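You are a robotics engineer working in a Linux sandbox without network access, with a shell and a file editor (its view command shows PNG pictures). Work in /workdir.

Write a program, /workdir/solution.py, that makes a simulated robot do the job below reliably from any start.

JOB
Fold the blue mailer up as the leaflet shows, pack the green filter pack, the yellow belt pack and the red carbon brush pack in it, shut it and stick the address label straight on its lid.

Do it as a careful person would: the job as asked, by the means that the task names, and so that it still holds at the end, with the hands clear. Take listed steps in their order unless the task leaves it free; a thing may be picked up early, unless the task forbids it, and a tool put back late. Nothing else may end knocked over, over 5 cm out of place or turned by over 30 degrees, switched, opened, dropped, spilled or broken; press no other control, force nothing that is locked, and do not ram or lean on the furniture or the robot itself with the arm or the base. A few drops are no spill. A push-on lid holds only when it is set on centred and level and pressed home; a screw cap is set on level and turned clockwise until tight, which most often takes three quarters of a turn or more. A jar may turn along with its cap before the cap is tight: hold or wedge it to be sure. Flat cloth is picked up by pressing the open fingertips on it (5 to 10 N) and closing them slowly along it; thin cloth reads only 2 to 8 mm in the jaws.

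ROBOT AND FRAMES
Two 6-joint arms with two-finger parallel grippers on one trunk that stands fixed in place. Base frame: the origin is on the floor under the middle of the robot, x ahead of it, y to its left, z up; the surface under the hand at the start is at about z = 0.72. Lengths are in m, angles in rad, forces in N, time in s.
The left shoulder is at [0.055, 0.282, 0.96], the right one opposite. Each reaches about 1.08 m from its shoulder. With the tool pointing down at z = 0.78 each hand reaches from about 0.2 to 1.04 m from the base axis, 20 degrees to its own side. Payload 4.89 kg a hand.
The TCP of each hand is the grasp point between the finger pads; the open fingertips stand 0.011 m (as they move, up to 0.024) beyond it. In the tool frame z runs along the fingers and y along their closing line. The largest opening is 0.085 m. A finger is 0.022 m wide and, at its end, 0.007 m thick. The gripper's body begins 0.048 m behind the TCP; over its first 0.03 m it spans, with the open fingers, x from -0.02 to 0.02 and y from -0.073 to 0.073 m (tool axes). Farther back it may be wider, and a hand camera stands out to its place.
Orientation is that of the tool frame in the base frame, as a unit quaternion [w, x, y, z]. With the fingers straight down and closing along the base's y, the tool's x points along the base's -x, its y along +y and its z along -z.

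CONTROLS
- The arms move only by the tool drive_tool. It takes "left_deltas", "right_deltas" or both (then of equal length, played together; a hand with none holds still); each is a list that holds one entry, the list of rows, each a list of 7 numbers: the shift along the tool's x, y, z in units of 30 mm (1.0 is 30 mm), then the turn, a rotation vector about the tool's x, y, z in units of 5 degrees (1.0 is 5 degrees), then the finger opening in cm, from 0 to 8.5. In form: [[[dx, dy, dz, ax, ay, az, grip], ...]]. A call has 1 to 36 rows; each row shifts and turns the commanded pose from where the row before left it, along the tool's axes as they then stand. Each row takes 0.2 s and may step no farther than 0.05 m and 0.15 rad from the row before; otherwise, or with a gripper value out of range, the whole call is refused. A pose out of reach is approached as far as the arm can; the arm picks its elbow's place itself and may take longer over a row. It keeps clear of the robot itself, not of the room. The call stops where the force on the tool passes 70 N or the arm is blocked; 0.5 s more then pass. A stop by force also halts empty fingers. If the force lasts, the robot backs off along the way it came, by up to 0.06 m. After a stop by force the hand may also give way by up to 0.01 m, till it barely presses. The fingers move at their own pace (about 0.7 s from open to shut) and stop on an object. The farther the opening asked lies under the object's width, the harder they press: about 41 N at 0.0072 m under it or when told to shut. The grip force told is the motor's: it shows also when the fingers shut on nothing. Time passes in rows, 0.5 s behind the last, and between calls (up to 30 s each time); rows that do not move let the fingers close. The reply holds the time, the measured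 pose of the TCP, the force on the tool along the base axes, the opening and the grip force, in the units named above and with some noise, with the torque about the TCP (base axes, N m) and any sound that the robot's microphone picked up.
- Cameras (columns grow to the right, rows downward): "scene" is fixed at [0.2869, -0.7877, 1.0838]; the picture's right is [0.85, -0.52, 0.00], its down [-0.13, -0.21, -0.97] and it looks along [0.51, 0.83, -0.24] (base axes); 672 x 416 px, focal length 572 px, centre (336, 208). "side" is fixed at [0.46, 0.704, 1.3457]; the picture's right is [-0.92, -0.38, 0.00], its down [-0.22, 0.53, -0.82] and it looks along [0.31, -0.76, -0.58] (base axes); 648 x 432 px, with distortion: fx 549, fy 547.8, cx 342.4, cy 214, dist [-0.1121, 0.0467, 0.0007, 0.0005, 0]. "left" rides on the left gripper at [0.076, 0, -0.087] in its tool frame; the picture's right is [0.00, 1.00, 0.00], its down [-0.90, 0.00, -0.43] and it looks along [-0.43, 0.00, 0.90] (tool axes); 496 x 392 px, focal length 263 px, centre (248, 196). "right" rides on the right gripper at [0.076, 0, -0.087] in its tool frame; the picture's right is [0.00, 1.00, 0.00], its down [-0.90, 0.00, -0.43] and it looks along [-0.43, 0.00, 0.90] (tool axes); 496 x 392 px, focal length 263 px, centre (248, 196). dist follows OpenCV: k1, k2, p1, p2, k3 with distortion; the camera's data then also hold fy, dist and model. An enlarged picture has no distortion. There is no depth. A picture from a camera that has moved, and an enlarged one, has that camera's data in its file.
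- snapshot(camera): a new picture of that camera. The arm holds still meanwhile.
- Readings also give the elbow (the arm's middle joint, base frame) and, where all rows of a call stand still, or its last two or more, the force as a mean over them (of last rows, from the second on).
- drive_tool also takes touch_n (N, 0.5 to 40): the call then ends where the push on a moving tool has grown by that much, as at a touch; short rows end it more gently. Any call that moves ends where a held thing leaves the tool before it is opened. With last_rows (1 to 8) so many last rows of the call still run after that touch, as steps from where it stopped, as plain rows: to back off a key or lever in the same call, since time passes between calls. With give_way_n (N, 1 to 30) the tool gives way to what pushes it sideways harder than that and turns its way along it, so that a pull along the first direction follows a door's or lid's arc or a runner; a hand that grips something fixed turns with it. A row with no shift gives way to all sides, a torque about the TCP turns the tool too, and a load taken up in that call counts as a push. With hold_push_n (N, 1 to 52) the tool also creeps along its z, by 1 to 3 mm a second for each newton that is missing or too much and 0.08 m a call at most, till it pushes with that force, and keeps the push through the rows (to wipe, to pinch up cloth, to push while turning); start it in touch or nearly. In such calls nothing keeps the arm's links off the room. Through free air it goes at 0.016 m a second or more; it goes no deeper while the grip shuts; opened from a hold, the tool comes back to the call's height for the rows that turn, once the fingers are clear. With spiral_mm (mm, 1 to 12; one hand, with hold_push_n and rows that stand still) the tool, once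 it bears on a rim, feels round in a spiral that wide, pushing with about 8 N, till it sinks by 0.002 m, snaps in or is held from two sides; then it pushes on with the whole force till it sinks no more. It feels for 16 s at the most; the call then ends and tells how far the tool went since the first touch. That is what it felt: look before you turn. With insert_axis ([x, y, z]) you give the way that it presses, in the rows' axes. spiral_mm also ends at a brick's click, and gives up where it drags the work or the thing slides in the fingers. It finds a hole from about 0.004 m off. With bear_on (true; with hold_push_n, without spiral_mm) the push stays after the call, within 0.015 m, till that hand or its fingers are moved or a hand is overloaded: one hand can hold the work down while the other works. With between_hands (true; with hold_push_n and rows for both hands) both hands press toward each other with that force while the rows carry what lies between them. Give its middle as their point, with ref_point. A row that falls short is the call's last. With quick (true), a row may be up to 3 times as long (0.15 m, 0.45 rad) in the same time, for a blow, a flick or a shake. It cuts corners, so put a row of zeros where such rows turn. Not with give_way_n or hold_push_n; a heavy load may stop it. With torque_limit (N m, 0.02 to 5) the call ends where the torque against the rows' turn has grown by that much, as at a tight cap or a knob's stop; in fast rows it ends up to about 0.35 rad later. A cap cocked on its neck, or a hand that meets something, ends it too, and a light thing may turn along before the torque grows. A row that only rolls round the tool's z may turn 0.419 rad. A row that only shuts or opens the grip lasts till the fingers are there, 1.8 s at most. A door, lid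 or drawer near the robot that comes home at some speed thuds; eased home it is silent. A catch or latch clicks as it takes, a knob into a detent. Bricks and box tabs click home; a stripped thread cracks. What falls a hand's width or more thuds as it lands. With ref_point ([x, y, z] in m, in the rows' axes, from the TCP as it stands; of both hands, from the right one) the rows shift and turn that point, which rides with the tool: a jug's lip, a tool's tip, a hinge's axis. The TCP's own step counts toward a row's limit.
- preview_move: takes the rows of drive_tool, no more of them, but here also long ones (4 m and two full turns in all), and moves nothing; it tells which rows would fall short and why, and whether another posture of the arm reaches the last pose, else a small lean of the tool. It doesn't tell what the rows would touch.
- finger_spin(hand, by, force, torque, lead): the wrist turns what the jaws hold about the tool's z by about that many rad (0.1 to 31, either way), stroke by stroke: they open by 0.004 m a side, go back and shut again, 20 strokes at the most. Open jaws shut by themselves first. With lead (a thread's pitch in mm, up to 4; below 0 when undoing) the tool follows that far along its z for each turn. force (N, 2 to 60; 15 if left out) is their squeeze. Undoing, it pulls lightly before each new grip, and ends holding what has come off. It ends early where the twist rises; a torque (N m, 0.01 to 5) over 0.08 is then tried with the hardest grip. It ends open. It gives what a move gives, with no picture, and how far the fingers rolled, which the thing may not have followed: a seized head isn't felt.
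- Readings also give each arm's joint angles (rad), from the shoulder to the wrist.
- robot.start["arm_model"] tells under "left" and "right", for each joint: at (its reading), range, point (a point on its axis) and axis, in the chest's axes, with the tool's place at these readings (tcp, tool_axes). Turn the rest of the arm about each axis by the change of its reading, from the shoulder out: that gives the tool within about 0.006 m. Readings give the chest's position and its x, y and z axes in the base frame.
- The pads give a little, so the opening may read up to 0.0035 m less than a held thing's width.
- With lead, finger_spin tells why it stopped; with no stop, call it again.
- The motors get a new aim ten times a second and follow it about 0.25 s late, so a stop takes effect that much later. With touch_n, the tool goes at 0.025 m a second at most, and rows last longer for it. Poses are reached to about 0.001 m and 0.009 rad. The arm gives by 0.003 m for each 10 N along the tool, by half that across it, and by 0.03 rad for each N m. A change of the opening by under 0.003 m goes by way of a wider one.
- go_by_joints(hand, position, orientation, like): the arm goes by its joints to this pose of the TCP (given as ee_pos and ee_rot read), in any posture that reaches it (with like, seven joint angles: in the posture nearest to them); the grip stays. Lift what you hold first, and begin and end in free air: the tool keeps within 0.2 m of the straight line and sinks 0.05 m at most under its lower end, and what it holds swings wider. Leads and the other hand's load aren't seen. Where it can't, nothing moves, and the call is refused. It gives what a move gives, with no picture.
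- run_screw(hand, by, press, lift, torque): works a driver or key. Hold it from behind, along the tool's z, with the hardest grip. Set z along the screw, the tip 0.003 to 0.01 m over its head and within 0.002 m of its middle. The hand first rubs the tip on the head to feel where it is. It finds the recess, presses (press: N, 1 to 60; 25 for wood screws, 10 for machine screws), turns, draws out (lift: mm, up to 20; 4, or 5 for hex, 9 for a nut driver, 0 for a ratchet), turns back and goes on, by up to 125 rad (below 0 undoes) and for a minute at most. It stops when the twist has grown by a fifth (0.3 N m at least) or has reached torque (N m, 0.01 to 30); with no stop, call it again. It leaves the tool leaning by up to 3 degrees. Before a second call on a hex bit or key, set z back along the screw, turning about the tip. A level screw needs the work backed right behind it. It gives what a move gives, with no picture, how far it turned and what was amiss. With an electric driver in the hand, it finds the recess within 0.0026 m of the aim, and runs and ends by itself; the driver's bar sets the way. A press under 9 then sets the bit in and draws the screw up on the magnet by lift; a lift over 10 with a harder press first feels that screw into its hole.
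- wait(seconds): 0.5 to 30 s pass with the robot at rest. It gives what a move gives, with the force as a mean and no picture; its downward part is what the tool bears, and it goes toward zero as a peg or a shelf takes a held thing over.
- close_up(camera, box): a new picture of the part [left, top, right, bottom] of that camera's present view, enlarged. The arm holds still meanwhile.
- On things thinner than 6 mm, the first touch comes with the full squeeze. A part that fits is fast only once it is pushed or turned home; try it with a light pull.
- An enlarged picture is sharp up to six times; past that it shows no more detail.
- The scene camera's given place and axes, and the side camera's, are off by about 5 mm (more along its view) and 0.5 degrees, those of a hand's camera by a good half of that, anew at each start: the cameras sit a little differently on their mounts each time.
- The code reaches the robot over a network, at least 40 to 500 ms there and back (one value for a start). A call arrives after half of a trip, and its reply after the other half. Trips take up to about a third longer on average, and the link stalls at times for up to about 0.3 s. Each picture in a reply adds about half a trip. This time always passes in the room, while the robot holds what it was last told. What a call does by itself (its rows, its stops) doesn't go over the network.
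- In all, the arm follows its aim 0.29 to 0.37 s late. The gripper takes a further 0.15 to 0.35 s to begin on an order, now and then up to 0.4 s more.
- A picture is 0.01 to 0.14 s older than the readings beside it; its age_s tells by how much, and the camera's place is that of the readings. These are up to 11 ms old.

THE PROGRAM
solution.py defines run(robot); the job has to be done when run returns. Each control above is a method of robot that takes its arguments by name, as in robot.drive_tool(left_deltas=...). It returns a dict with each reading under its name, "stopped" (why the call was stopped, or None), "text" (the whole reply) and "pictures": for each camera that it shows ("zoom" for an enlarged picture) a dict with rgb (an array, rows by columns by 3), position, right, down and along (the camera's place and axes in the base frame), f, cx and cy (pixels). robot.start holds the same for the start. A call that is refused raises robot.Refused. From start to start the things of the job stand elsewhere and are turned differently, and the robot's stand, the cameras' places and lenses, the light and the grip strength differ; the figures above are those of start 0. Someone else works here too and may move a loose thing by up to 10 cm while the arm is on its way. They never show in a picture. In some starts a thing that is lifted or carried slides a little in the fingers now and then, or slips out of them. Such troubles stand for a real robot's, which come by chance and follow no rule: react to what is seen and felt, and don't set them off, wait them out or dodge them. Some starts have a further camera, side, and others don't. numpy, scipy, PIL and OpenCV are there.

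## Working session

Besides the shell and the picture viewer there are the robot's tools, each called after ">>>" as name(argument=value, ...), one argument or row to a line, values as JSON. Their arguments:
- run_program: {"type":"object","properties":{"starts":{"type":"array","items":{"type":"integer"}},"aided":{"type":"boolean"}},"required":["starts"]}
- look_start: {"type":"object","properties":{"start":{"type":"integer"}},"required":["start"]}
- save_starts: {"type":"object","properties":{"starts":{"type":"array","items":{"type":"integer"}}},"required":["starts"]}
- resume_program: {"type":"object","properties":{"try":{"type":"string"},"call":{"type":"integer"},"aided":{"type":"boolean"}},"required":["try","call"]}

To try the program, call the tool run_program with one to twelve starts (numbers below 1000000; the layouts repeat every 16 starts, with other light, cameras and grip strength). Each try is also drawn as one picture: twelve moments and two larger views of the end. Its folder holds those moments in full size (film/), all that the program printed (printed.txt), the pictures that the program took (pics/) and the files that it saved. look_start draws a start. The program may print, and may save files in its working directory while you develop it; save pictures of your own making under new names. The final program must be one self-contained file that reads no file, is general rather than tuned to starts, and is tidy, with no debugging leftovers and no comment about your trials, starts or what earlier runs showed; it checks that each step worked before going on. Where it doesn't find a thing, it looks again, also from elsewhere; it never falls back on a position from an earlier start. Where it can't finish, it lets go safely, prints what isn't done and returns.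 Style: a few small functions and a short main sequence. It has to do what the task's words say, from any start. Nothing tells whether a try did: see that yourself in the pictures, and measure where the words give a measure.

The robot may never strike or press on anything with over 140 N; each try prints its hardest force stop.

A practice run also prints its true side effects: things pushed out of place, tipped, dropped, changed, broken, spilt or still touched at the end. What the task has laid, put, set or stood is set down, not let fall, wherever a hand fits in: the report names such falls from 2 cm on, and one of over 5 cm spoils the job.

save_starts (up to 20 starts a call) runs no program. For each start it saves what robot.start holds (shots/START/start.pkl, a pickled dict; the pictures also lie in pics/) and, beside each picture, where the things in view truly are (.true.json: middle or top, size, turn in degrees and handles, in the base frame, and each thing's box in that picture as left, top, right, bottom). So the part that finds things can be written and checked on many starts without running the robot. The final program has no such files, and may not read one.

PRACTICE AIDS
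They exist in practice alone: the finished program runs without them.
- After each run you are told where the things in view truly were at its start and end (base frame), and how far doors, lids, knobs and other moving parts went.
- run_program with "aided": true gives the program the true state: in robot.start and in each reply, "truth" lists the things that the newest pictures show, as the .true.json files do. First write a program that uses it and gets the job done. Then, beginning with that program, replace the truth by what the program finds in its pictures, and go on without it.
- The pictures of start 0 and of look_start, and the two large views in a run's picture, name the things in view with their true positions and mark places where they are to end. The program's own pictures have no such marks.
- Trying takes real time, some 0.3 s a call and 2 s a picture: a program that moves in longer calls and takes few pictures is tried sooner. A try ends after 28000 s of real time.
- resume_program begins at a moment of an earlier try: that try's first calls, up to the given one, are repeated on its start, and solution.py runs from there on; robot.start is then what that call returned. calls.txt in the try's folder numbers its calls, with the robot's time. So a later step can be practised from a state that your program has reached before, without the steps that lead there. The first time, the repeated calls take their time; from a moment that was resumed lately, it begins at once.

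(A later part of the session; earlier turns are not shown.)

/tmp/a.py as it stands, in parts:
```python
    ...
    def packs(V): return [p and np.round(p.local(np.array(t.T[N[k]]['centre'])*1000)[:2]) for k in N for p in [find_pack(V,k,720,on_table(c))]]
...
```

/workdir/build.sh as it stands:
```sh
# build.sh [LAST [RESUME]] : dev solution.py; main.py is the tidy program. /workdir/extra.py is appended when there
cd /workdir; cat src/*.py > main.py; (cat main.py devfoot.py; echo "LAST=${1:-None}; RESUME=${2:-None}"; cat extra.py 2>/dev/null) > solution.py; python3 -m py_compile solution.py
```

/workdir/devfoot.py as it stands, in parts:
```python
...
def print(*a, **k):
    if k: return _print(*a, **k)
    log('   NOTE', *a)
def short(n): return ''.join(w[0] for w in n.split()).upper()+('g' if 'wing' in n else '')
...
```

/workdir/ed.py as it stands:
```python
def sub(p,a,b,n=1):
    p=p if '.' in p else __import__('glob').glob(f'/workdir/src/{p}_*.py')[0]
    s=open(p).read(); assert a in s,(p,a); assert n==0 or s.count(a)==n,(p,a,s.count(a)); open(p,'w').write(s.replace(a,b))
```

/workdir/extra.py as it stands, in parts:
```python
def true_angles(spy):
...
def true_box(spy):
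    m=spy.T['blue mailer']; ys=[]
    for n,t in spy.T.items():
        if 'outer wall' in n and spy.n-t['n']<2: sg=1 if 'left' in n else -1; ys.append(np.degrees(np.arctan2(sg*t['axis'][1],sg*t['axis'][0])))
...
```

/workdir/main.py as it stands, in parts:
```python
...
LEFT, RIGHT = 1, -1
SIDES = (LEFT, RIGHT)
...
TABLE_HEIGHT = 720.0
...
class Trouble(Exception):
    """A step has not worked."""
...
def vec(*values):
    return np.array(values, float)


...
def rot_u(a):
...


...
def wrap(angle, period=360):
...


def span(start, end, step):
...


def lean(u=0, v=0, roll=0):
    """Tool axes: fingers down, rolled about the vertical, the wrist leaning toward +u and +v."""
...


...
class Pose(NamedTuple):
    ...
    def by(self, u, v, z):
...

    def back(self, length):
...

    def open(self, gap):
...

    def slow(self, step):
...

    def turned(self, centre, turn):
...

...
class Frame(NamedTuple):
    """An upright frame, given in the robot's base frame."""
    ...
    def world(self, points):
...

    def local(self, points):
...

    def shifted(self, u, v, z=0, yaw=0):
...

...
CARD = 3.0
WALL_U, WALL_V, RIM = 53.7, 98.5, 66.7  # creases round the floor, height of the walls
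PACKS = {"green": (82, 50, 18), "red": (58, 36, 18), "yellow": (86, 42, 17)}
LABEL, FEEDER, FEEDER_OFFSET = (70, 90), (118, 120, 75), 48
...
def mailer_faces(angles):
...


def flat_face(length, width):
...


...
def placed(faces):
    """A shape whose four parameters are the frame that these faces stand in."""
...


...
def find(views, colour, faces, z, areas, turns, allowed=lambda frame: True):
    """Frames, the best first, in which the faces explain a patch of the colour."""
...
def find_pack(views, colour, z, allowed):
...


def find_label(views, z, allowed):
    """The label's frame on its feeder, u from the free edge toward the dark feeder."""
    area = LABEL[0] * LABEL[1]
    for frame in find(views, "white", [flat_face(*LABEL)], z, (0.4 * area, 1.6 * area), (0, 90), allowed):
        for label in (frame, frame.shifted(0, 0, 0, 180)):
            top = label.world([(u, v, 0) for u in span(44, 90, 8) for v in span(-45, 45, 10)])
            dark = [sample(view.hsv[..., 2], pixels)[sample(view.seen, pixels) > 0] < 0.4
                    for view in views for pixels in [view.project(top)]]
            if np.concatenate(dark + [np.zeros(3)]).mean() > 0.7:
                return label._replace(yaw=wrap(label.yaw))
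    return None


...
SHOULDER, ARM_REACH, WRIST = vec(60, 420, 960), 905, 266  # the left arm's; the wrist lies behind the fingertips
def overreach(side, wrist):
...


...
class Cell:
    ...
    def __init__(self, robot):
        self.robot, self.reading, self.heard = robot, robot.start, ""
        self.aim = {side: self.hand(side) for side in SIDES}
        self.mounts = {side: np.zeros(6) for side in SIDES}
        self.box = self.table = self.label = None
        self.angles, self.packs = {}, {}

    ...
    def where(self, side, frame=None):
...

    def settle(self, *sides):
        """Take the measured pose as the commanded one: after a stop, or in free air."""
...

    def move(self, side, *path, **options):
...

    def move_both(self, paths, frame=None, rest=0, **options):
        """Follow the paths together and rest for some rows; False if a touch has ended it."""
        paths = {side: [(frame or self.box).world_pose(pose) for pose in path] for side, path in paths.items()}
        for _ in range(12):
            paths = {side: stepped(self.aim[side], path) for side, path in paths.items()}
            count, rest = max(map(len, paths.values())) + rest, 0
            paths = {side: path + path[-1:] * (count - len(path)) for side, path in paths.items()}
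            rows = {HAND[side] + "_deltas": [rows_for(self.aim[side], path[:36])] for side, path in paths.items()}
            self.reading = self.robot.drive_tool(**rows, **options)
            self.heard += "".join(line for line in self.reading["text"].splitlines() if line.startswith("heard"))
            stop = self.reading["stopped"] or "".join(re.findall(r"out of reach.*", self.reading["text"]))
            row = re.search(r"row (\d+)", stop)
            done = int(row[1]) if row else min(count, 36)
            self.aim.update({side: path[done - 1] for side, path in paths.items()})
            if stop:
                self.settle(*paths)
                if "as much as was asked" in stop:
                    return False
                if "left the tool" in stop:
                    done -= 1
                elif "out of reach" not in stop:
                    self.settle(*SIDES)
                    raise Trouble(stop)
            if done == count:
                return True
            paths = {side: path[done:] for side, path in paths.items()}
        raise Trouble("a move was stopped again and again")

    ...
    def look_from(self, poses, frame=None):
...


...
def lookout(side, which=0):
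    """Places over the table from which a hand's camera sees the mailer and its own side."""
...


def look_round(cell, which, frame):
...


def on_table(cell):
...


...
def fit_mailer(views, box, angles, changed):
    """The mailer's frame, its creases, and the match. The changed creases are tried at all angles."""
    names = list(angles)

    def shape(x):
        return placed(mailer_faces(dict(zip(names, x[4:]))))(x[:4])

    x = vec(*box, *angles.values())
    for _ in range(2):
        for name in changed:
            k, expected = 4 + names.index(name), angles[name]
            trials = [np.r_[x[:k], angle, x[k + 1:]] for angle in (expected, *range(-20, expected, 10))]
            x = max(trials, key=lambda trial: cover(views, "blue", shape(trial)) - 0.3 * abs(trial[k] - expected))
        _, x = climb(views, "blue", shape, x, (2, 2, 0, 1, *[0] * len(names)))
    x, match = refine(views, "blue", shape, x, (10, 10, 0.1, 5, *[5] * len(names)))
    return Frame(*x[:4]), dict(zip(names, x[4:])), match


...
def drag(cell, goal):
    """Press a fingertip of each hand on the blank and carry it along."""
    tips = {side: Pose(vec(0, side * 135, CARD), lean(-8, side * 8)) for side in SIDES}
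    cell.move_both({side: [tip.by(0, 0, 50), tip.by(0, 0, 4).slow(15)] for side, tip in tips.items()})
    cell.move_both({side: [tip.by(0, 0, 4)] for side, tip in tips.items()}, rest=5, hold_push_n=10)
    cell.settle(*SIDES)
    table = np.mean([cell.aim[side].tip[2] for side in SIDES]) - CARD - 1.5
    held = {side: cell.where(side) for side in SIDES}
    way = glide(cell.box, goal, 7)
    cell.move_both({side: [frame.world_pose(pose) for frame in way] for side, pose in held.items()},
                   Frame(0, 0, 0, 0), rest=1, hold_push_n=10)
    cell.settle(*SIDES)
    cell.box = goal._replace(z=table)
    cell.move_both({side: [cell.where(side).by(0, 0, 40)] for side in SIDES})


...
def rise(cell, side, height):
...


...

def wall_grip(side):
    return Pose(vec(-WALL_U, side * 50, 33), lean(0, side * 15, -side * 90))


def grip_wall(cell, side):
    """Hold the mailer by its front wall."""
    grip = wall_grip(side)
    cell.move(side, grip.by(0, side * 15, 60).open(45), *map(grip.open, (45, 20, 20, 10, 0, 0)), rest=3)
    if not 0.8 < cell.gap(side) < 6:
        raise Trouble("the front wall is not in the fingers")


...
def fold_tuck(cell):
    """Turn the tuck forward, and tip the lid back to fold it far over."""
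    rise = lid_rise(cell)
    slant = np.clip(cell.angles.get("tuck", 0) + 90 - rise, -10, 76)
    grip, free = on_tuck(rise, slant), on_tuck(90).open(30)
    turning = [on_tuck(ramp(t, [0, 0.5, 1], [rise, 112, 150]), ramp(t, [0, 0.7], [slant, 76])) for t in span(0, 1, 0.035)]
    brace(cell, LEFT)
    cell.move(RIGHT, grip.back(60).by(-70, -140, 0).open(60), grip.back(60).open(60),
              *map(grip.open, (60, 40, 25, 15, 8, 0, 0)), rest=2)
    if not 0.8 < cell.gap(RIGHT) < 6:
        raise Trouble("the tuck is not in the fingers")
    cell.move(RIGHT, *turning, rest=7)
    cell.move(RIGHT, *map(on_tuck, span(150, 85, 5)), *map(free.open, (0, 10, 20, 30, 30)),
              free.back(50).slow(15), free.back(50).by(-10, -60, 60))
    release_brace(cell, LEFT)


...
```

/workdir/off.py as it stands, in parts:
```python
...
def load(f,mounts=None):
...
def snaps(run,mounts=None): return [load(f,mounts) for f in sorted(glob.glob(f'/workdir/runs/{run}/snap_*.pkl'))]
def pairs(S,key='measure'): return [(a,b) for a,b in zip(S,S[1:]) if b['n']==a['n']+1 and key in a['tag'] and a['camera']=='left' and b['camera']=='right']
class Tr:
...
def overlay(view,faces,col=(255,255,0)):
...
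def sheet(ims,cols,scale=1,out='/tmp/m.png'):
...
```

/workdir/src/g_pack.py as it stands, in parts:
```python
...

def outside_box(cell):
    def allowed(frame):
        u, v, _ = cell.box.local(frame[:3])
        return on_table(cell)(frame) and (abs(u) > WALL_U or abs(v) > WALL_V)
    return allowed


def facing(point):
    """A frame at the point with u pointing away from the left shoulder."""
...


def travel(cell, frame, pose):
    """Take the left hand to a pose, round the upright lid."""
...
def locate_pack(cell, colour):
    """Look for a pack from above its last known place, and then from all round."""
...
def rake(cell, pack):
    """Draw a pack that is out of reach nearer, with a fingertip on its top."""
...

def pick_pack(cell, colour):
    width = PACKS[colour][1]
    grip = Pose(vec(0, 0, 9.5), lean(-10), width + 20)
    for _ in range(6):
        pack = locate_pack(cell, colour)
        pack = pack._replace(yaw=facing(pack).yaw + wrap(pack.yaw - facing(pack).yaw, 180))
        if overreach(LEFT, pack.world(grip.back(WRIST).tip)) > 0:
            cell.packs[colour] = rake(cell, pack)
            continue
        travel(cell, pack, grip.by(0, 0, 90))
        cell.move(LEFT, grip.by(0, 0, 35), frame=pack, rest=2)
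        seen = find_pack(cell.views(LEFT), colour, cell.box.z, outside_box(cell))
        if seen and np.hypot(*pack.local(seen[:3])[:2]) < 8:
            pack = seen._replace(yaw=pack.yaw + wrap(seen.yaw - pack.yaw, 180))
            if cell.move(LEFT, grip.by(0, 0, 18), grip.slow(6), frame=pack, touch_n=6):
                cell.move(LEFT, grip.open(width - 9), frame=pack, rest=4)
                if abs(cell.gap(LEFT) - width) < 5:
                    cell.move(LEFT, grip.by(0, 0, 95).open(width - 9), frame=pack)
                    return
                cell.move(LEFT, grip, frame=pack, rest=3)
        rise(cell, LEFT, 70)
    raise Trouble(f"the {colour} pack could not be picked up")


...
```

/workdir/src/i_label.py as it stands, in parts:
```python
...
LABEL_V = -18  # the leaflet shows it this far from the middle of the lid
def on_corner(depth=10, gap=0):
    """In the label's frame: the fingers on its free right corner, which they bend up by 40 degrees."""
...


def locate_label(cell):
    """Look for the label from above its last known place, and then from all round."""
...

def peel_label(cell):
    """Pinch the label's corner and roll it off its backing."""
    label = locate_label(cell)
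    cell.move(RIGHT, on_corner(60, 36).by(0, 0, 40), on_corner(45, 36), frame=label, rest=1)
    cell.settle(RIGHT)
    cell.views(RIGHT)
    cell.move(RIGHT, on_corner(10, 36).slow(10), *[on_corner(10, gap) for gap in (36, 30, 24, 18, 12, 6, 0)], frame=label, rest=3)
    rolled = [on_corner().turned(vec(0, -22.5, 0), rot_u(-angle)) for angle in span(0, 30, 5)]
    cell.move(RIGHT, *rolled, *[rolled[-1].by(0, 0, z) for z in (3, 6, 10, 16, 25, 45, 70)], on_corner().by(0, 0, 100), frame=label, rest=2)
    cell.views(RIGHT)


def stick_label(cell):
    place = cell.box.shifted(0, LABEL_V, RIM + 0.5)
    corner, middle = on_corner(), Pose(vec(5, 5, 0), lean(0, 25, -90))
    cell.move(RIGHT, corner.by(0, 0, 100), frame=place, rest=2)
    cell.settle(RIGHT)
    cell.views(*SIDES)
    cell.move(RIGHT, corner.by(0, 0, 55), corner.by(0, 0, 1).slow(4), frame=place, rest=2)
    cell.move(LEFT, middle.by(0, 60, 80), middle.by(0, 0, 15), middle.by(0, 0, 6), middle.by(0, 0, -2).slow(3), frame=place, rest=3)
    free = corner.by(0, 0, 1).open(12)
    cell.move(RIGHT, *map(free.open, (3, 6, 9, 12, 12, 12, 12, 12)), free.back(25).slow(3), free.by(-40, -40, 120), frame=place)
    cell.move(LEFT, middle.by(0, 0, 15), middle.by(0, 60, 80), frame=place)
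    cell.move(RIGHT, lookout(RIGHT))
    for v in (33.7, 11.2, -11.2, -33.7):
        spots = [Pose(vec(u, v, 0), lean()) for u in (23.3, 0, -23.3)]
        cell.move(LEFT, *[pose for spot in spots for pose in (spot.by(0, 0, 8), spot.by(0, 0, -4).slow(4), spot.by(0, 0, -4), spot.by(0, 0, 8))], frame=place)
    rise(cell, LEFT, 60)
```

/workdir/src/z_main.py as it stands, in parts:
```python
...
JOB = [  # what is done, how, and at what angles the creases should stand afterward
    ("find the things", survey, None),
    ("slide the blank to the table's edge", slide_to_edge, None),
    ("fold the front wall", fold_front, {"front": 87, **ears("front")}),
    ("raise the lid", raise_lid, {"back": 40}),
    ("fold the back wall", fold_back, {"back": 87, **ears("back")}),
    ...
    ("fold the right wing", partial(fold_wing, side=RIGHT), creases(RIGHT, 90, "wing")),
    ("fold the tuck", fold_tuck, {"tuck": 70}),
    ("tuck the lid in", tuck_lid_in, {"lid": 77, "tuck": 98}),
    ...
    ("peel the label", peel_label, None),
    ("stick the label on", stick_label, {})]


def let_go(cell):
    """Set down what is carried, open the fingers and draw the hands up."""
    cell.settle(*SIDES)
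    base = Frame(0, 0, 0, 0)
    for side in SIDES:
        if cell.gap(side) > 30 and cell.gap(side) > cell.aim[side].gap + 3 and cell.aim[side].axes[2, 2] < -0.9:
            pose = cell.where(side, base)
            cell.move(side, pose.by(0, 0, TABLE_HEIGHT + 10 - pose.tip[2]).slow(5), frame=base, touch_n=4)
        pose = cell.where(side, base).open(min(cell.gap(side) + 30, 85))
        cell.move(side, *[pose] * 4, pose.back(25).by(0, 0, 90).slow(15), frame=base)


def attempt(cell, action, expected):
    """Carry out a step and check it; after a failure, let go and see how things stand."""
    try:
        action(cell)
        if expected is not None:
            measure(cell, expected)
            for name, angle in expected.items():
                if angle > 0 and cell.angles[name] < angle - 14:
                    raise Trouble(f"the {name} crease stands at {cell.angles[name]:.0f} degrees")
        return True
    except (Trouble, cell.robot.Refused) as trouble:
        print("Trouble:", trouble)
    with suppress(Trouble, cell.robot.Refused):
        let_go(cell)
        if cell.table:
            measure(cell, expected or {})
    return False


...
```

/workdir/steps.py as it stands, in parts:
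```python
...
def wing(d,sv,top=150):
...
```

View /tmp/m.png

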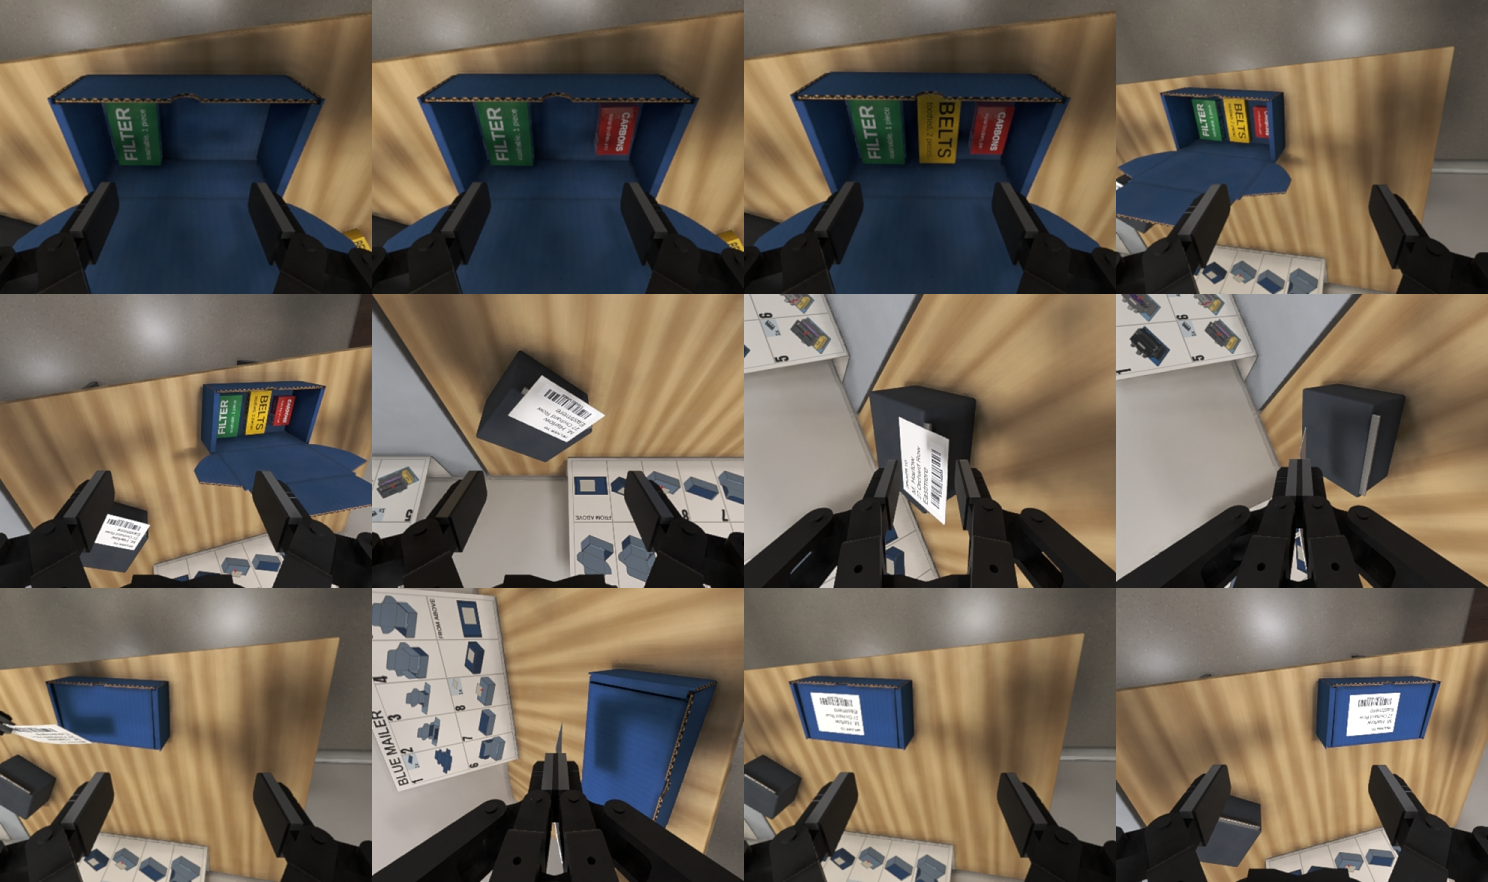

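```bash
cd /workdir; python3 - <<'E'
from ed import sub
s=open('src/g_pack.py').read()
s=s[:s.index('def pick_pack')]+'''def holds(cell, colour):
    cell.laden = abs(cell.gap(LEFT) - PACKS[colour][1]) < 5
    return cell.laden


def pick_pack(cell, colour):
    width = PACKS[colour][1]
    grip = Pose(vec(0, 0, GRIP_HEIGHT), lean(-10), width + 20)
    for _ in range(6):
        pack = locate_pack(cell, colour)
        pack = pack._replace(yaw=facing(pack).yaw + wrap(pack.yaw - facing(pack).yaw, 180))
        if overreach(LEFT, pack.world(grip.back(WRIST).tip)) > 0:
            cell.packs[colour] = rake(cell, pack)
            continue
        travel(cell, pack, grip.by(0, 0, 90))
        cell.move(LEFT, grip.by(0, 0, 35), frame=pack, rest=2)
        seen = find_pack(cell.views(LEFT), colour, cell.box.z, outside_box(cell))
        if seen and np.hypot(*pack.local(seen[:3])[:2]) < 8:
            pack = seen._replace(yaw=pack.yaw + wrap(seen.yaw - pack.yaw, 180))
            if cell.move(LEFT, grip.by(0, 0, 18), grip.slow(6), frame=pack, touch_n=6):
                cell.move(LEFT, grip.open(width - 9), frame=pack, rest=4)
                if holds(cell, colour):
                    cell.move(LEFT, grip.by(0, 0, 88).open(width - 9), frame=pack)
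                    return
                cell.move(LEFT, grip, frame=pack, rest=3)
        rise(cell, LEFT, 70)
    raise Trouble(f"the {colour} pack could not be picked up")


def place_pack(cell, colour, v):
    """Set the pack down on the mailer's floor, unless it has slipped out on the way."""
    width = PACKS[colour][1]
    down = Pose(vec(PACK_U, v, CARD + GRIP_HEIGHT), lean(-10), width - 9)
    travel(cell, cell.box, down.by(-7, 0, 86))
    if holds(cell, colour):
        cell.views(LEFT)
        cell.move(LEFT, down.by(0, 0, 16), rest=1)
        cell.move(LEFT, down.by(0, 0, -4).slow(3), touch_n=4)
        free = cell.where(LEFT).open(width + 5)
        cell.laden = False
        cell.move(LEFT, *[free] * 4, free.by(0, 0, 30), free.by(-10, 0, 90))


def packs_inside(cell):
    """Where the packs lie that are on the mailer's floor, in its frame."""
    travel(cell, cell.box, Pose(vec(3, 0, 168), lean(), 85))
    views = cell.views(LEFT)
    found = {colour: find_pack(views, colour, cell.box.z + CARD, partial(in_box, cell)) for colour in PACKS}
    return {colour: Frame(*cell.box.local(pack[:3]), wrap(pack.yaw - cell.box.yaw, 180)) for colour, pack in found.items() if pack}


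def shove(cell, colour, v, side):
    """Push the pack that lies at v toward a side wall, leaving room there for the lid's wing."""
    width = PACKS[colour][1]
    start, end = (Pose(vec(PACK_U, at, 8), lean(-10)) for at in (v - side * (width / 2 + 17), side * (67 - width)))
    cell.move(LEFT, start.by(-14, 0, 100), start.by(0, 0, 28), rest=1)
    cell.move(LEFT, start.slow(6), touch_n=5)
    cell.move(LEFT, end.slow(8), end, end.by(0, -side * 8, 0), start.by(0, 0, 30), start.by(-14, 0, 100))


def pack_all(cell):
    """The first two packs go to the sides, the third between them."""
    for _ in range(12):
        inside = packs_inside(cell)
        order = sorted(inside, key=lambda colour: inside[colour].y)
        missing = sorted(set(PACKS) - set(inside), key=lambda colour: cell.packs[colour].x if cell.packs[colour] else np.inf)
        if not missing:
            return
        edges = [side * inside[colour].y + PACKS[colour][1] / 2 for colour, side in zip(order, (RIGHT, LEFT))]
        if edges and min(edges) < 72:
            k = int(np.argmin(edges))
            shove(cell, order[k], inside[order[k]].y, (RIGHT, LEFT)[k])
            continue
        gap = [inside[colour].y - side * PACKS[colour][1] / 2 for colour, side in zip(order, (RIGHT, LEFT))]
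        pick_pack(cell, missing[0])
        place_pack(cell, missing[0], np.mean(gap) if len(gap) == 2 else (-20, 22)[len(gap)])
    raise Trouble("the packs are not all in the mailer")
'''
s=s.replace('''def outside_box(cell):
    def allowed(frame):
        u, v, _ = cell.box.local(frame[:3])
        return on_table(cell)(frame) and (abs(u) > WALL_U or abs(v) > WALL_V)
    return allowed
''','''GRIP_HEIGHT, PACK_U = 9, 3  # the packs lie a little toward the back, leaving room for the tuck


def in_box(cell, frame):
    return (abs(cell.box.local(frame[:3])[:2]) < (WALL_U, WALL_V)).all()


def outside_box(cell):
    return lambda frame: on_table(cell)(frame) and not in_box(cell, frame)
''')
open('src/g_pack.py','w').write(s)
sub('c','''self.robot, self.reading, self.heard = robot, robot.start, ""''','''self.robot, self.reading, self.laden = robot, robot.start, False''')
sub('c','''            self.heard += "".join(line for line in self.reading["text"].splitlines() if line.startswith("heard"))\n''','')
sub('z','''    for side in SIDES:
        if cell.gap(side) > 30 and cell.gap(side) > cell.aim[side].gap + 3 and cell.aim[side].axes[2, 2] < -0.9:
            pose = cell.where(side, base)
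            cell.move(side, pose.by(0, 0, TABLE_HEIGHT + 10 - pose.tip[2]).slow(5), frame=base, touch_n=4)
''','''    if cell.laden:
        cell.laden, pose = False, cell.where(LEFT, base)
        cell.move(LEFT, pose.by(0, 0, TABLE_HEIGHT + GRIP_HEIGHT - pose.tip[2]).slow(5), frame=base, touch_n=4)
    for side in SIDES:
''')
sub('z','''cell.angles[name] < angle - 14''','''cell.angles[name] < angle - SLACK.get(name, 14)''')
sub('z','''    ("stick the label on", stick_label, {})]
''','''    ("lay the label on the lid", lay_label, {}),
    ("press the label down", press_label, {"lid": 90})]
SLACK = {"tuck": 35, "lid": 6}
''')
sub('z','''fold_tuck, {"tuck": 70}''','''fold_tuck, {"tuck": 75, "lid": -3}''')
sub('h','''    cell.move(RIGHT, *turning, rest=7)
''','''    cell.move(RIGHT, *turning, rest=7)
    check_pinch(cell, RIGHT, "tuck")
''')
sub('h','''    if not 0.8 < cell.gap(RIGHT) < 6:
        raise Trouble("the tuck is not in the fingers")
''','''    check_pinch(cell, RIGHT, "tuck")
''')
sub('f','''    if not 0.8 < cell.gap(side) < 6:
        raise Trouble("the front wall is not in the fingers")
''','''    check_pinch(cell, side, "front wall")
''')
sub('f','''def wall_grip(side):''','''def check_pinch(cell, side, panel):
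    if not 0.8 < cell.gap(side) < 2 * CARD:
        raise Trouble(f"the {panel} is not in the fingers")


def wall_grip(side):''')
sub('b','''        for label in (frame, frame.shifted(0, 0, 0, 180)):''','''        for label in (frame._replace(yaw=wrap(frame.yaw, 180) + turn) for turn in (0, 180)):''')
sub('d','''- 0.3 * abs(trial[k] - expected))''','''- 0.3 * min(abs(trial[k] - expected), 40))''')
sub('d','''    return Frame(*x[:4]), dict(zip(names, x[4:])), match''','''    return Frame(*x[:4]), dict(zip(names, np.minimum(x[4:], 92))), match''')
s=open('src/i_label.py').read()
s=s[:s.index('def peel_label')]+'''def peel_label(cell):
    """Pinch the label's corner and roll it off its backing."""
    for _ in range(4):
        label = locate_label(cell)
        cell.move(RIGHT, on_corner(60, 36).by(0, 0, 40), on_corner(45, 36), frame=label, rest=2)
        cell.settle(RIGHT)
        seen = find_label(cell.views(RIGHT), label.z, on_table(cell))
        if seen and np.hypot(*label.local(seen[:3])[:2]) < 8:
            break
        cell.move(RIGHT, on_corner(60, 36).by(0, 0, 60), frame=label)
    rolled = [on_corner().turned(vec(0, -22.5, 0), rot_u(-angle)) for angle in span(0, 30, 5)]
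    cell.move(RIGHT, on_corner(10, 36).slow(10), *[on_corner(10, gap) for gap in (36, 30, 24, 18, 12, 6, 0)], frame=label, rest=3)
    cell.move(RIGHT, *rolled, *[rolled[-1].by(0, 0, z) for z in (3, 6, 10, 16, 25, 45, 70)], on_corner().by(0, 0, 100),
              frame=label, rest=2)
    if find_label(cell.views(RIGHT), label.z, on_table(cell)):
        raise Trouble("the label is still on its feeder")


def lay_label(cell):
    """Lower the label onto the lid; the left hand pins it there while the right one lets go."""
    place = cell.box.shifted(0, LABEL_V, RIM - 0.5)
    corner, middle = on_corner(), Pose(vec(5, 5, 0), lean(0, 25, -90))
    cell.move(RIGHT, corner.by(0, 0, 100), corner.by(0, 0, 60), frame=place, rest=2)
    cell.settle(RIGHT)
    cell.look_from({LEFT: Pose(vec(60, 95, 125), lean(0, 10, -45), 85)}, place)
    cell.look_from({LEFT: Pose(vec(25, 60, 130), lean(0, 10, -90), 85)}, place)
    cell.move(LEFT, middle.by(0, 90, 100), frame=place)
    cell.move(RIGHT, corner.by(0, 0, 50), corner.by(0, 0, 1).slow(4), frame=place, rest=2)
    cell.move(LEFT, middle.by(0, 60, 80), middle.by(0, 0, 15), middle.by(0, 0, 6), middle.by(0, 0, -2).slow(3), frame=place, rest=3)
    free = corner.by(0, 0, 1).open(12)
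    cell.move(RIGHT, *map(free.open, (3, 6, 9, 12, 12, 12, 12, 12)), free.back(25).slow(3), free.by(-40, -40, 120), frame=place)
    cell.move(LEFT, middle.by(0, 0, 15), middle.by(0, 60, 80), frame=place)


def label_on_lid(cell):
    area = LABEL[0] * LABEL[1]
    for which in (0, 1):
        views = look_round(cell, which, cell.box)
        for label in find(views, "white", [flat_face(*LABEL)], cell.box.z + RIM - 1, (0.5 * area, 1.5 * area), (0, 90),
                          partial(in_box, cell)):
            return label._replace(yaw=cell.box.yaw + wrap(label.yaw - cell.box.yaw, 180))
    raise Trouble("the label is not on the lid")


def press_label(cell):
    """Press the label down all over, and see that it lies straight."""
    label = label_on_lid(cell)
    for v in (33.7, 11.2, -11.2, -33.7):
        spots = [Pose(vec(u, v, 0), lean()) for u in (23.3, 0, -23.3)]
        cell.move(LEFT, *[spot.by(0, 0, z).slow(step) for spot in spots for z, step in ((9, 45), (-5, 4), (-5, 4), (9, 45))],
                  frame=label)
    rise(cell, LEFT, 60)
    if abs(label_on_lid(cell).yaw - cell.box.yaw) > 4:
        raise Trouble("the label is not straight")
'''
open('src/i_label.py','w').write(s)
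sub('e','''    cell.move_both({side: [tip.by(0, 0, 50), tip.by(0, 0, 4).slow(15)] for side, tip in tips.items()})
''','''    cell.look_from({side: tip.by(0, 0, 50) for side, tip in tips.items()})
    cell.move_both({side: [tip.by(0, 0, 4).slow(15)] for side, tip in tips.items()})
''')
E
./build.sh; cat > t_meas.py <<'E'
exec(open('off.py').read())
from multiprocessing import Pool
def one(run):
    S=snaps(run); marks=pickle.load(open(f'runs/{run}/marks.pkl','rb')); out=[]
    for a,b in pairs(S):
        step=max(k for k,m in marks.items() if m[0]<a['n']); c=a['cell']
        if step<2 or step>STOP: continue
        e=JOB[step][2] or {}; T=Tr(a,b); A=true_angles(T); tb=true_box(T)
        box,ang,m=fit_mailer([a['view'](),b['view']()],c.box,{**c.angles,**e},e); d=box.local(tb[:3])
        bad=' '.join(f'{short(k)}={v:.0f}/{A[k]:.0f}' for k,v in ang.items() if k in A and abs(v-A[k])>(7 if k in e or k in('front','back') else 20))
        if bad or m<0.75 or np.hypot(*d[:2])>2: out.append(f'{run} s{step} #{a["n"]} m{m:.2f} {d[:2]} {tb.yaw-box.yaw:.1f} {bad}')
    return out
STOP=int(sys.argv[1])
runs=[os.path.basename(r) for p in sys.argv[2:] for r in sorted(glob.glob(f'runs/{p}_*'))]
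for o in Pool(2).imap(one,runs): print(*o,sep='\n') if o else 0
E
time python3 t_meas.py 11 057 059
```

```text
057_start11 s7 #103 m0.65 [-2.9  2.2] -0.4 RT=68/44 RI=90/68
057_start11 s8 #119 m0.80 [-0.7  1.1] 0.2 LFE=90/62
057_start14 s5 #77 m0.89 [-0.9 -0.6] 0.4 LFE=88/97
057_start14 s7 #103 m0.62 [-4.6  1.8] -1.2 RT=67/50 RI=89/66
057_start14 s8 #119 m0.82 [-1.2 -1.5] -0.3 LFE=92/61 LI=37/-1
057_start2 s7 #104 m0.74 [-1.1 -0.1] -0.1 RT=90/55 RI=90/45
057_start2 s8 #121 m0.84 [-0.8 -1. ] 0.5 LT=68/50 LI=89/52
057_start6 s7 #107 m0.85 [ 0.4 -0.7] 0.1 RO=50/37 RT=-14/48 RI=55/-1
059_start0 s4 #67 m0.68 [-0.5  0. ] -0.1 F=92/84
059_start0 s7 #106 m0.92 [-0.8 -0.2] -0.1 RT=90/81 RI=90/98
059_start0 s8 #120 m0.86 [-1.1 -1. ] 0.1 LT=79/55 LI=10/43
059_start11 s4 #66 m0.70 [-0.2  0.3] 0.6 
059_start11 s6 #88 m0.74 [-0.9 -0.5] 0.0 
059_start11 s6 #93 m0.83 [-1.6 -0.3] 0.1 RFE=88/-14
059_start11 s6 #104 m0.73 [-0.5 -0.7] 0.1 
059_start11 s6 #109 m0.82 [-1.2 -0.4] 0.2 RFE=88/-14
059_start11 s6 #120 m0.72 [-0.3 -1. ] 0.3 
059_start14 s4 #66 m0.80 [-0.4 -1. ] -0.5 F=92/84
059_start14 s5 #77 m0.68 [-0.5 -1.1] 0.5 B=85/74
059_start3 s7 #103 m0.82 [-1.2 -0. ] -0.3 RT=80/48 RI=90/55
059_start3 s7 #114 m0.81 [-0.8 -0.7] -0.2 RT=79/47 RI=90/56
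059_start3 s7 #117 m0.83 [-0.9 -0.8] -0.1 RT=80/47 RI=90/56
059_start3 s7 #128 m0.79 [-1.3 -0.8] -0.2 RT=90/30 RI=90/68
real	0m25.495s
user	0m44.847s
sys	0m2.455s
```

```bash
cd /workdir; python3 - <<'E'
exec(open('off.py').read())
ims=[]
for run,n,step in (('059_start11',93,6),('059_start14',77,5),('059_start0',67,4)):
    S=snaps(run); a,b=[p for p in pairs(S) if p[0]['n']==n][0]; c=a['cell']; e=JOB[step][2]
    V=[a['view'](),b['view']()]
    box,ang,m=fit_mailer(V,c.box,{**c.angles,**e},e); print({short(k):round(v) for k,v in ang.items()},{short(k):round(v) for k,v in true_angles(Tr(a,b)).items()})
    ims+=[overlay(v,placed(mailer_faces(ang))(box))[60:640] for v in V]
sheet(ims,2,0.7)
E
```

```text
{'F': 87, 'LFE': 89, 'RFE': 88, 'B': 76, 'LBE': 88, 'RBE': -14} {'RFE': -14, 'RWg': 0, 'RI': 0, 'RT': 0, 'RO': 0, 'RBE': -13, 'LWg': 0, 'F': 86, 'L': 0, 'T': 1, 'B': 75}
{'F': 92, 'LFE': 88, 'RFE': -19, 'B': 85, 'LBE': 89, 'RBE': -18} {'LWg': 0, 'RWg': 1, 'RFE': -17, 'T': 1, 'LFE': 90, 'LBE': 90, 'LI': 0, 'RI': 0, 'LT': 0, 'RT': 0, 'F': 88, 'B': 74, 'L': 1}
{'F': 92, 'LFE': -20, 'RFE': -9, 'B': 87, 'LBE': -16, 'RBE': -17} {'LWg': 0, 'RWg': 1, 'T': 1, 'LFE': -18, 'RFE': -18, 'L': 2, 'LBE': -14, 'RBE': -14, 'LI': 0, 'LT': 0, 'F': 84, 'B': 87}
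```

View /tmp/m.png

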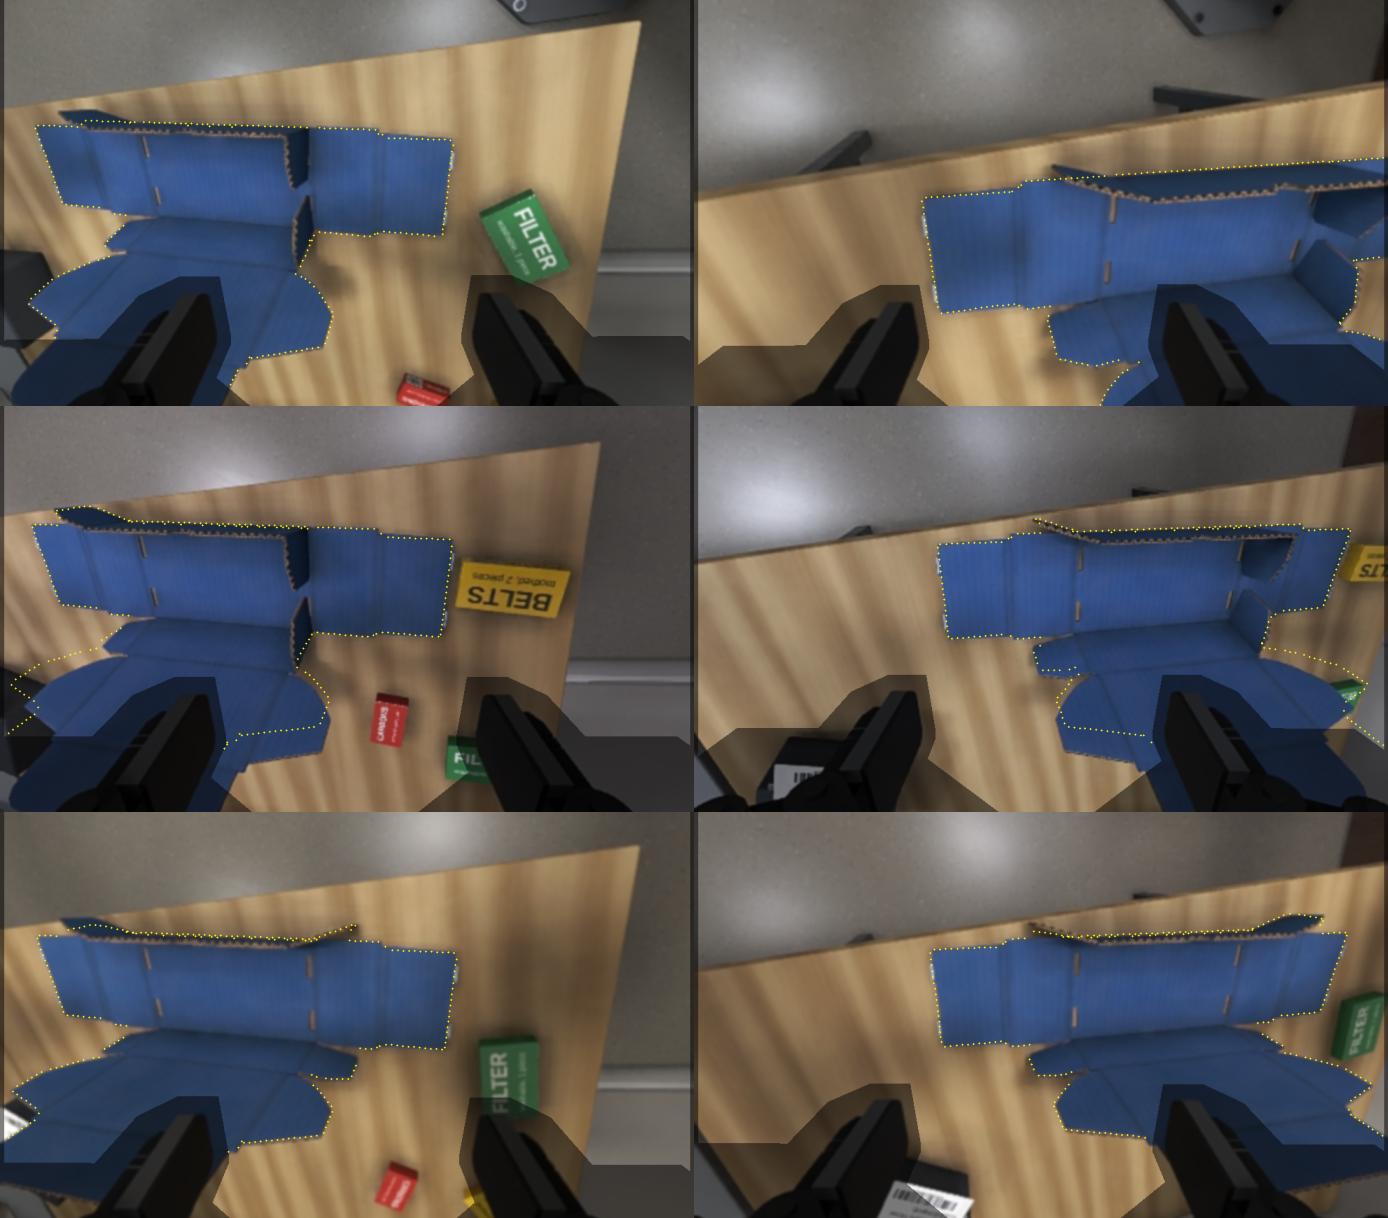

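```bash
cd /workdir; python3 - <<'E'
from ed import sub
sub('d','''(2, 2, 0, 1, *[0] * len(names)))''','''(2, 2, 0, 1, *[name == "back" for name in names]))''')
sub('d','''    for which in (0, 0, 1, 0):
        before, views = cell.box, look_round(cell, which, cell.box)
''','''    for _ in range(3):
        before, views = cell.box, look_round(cell, 0, cell.box) + look_round(cell, 1, cell.box)
        cell.move_both({side: [lookout(side)] for side in SIDES})
''')
E
./build.sh; python3 t_meas.py 6 059
```

```text
059_start0 s4 #67 m0.67 [-0.7 -0. ] -0.1 F=92/84
059_start11 s4 #66 m0.70 [-0.2  0.3] 0.6 
059_start11 s6 #104 m0.74 [-0.6 -0.7] 0.1 
059_start11 s6 #109 m0.82 [-1.2 -0.4] 0.2 RFE=88/-14
059_start11 s6 #120 m0.72 [-0.3 -1. ] 0.3 
059_start14 s4 #66 m0.78 [-0.4 -1. ] -0.5 F=92/84
```

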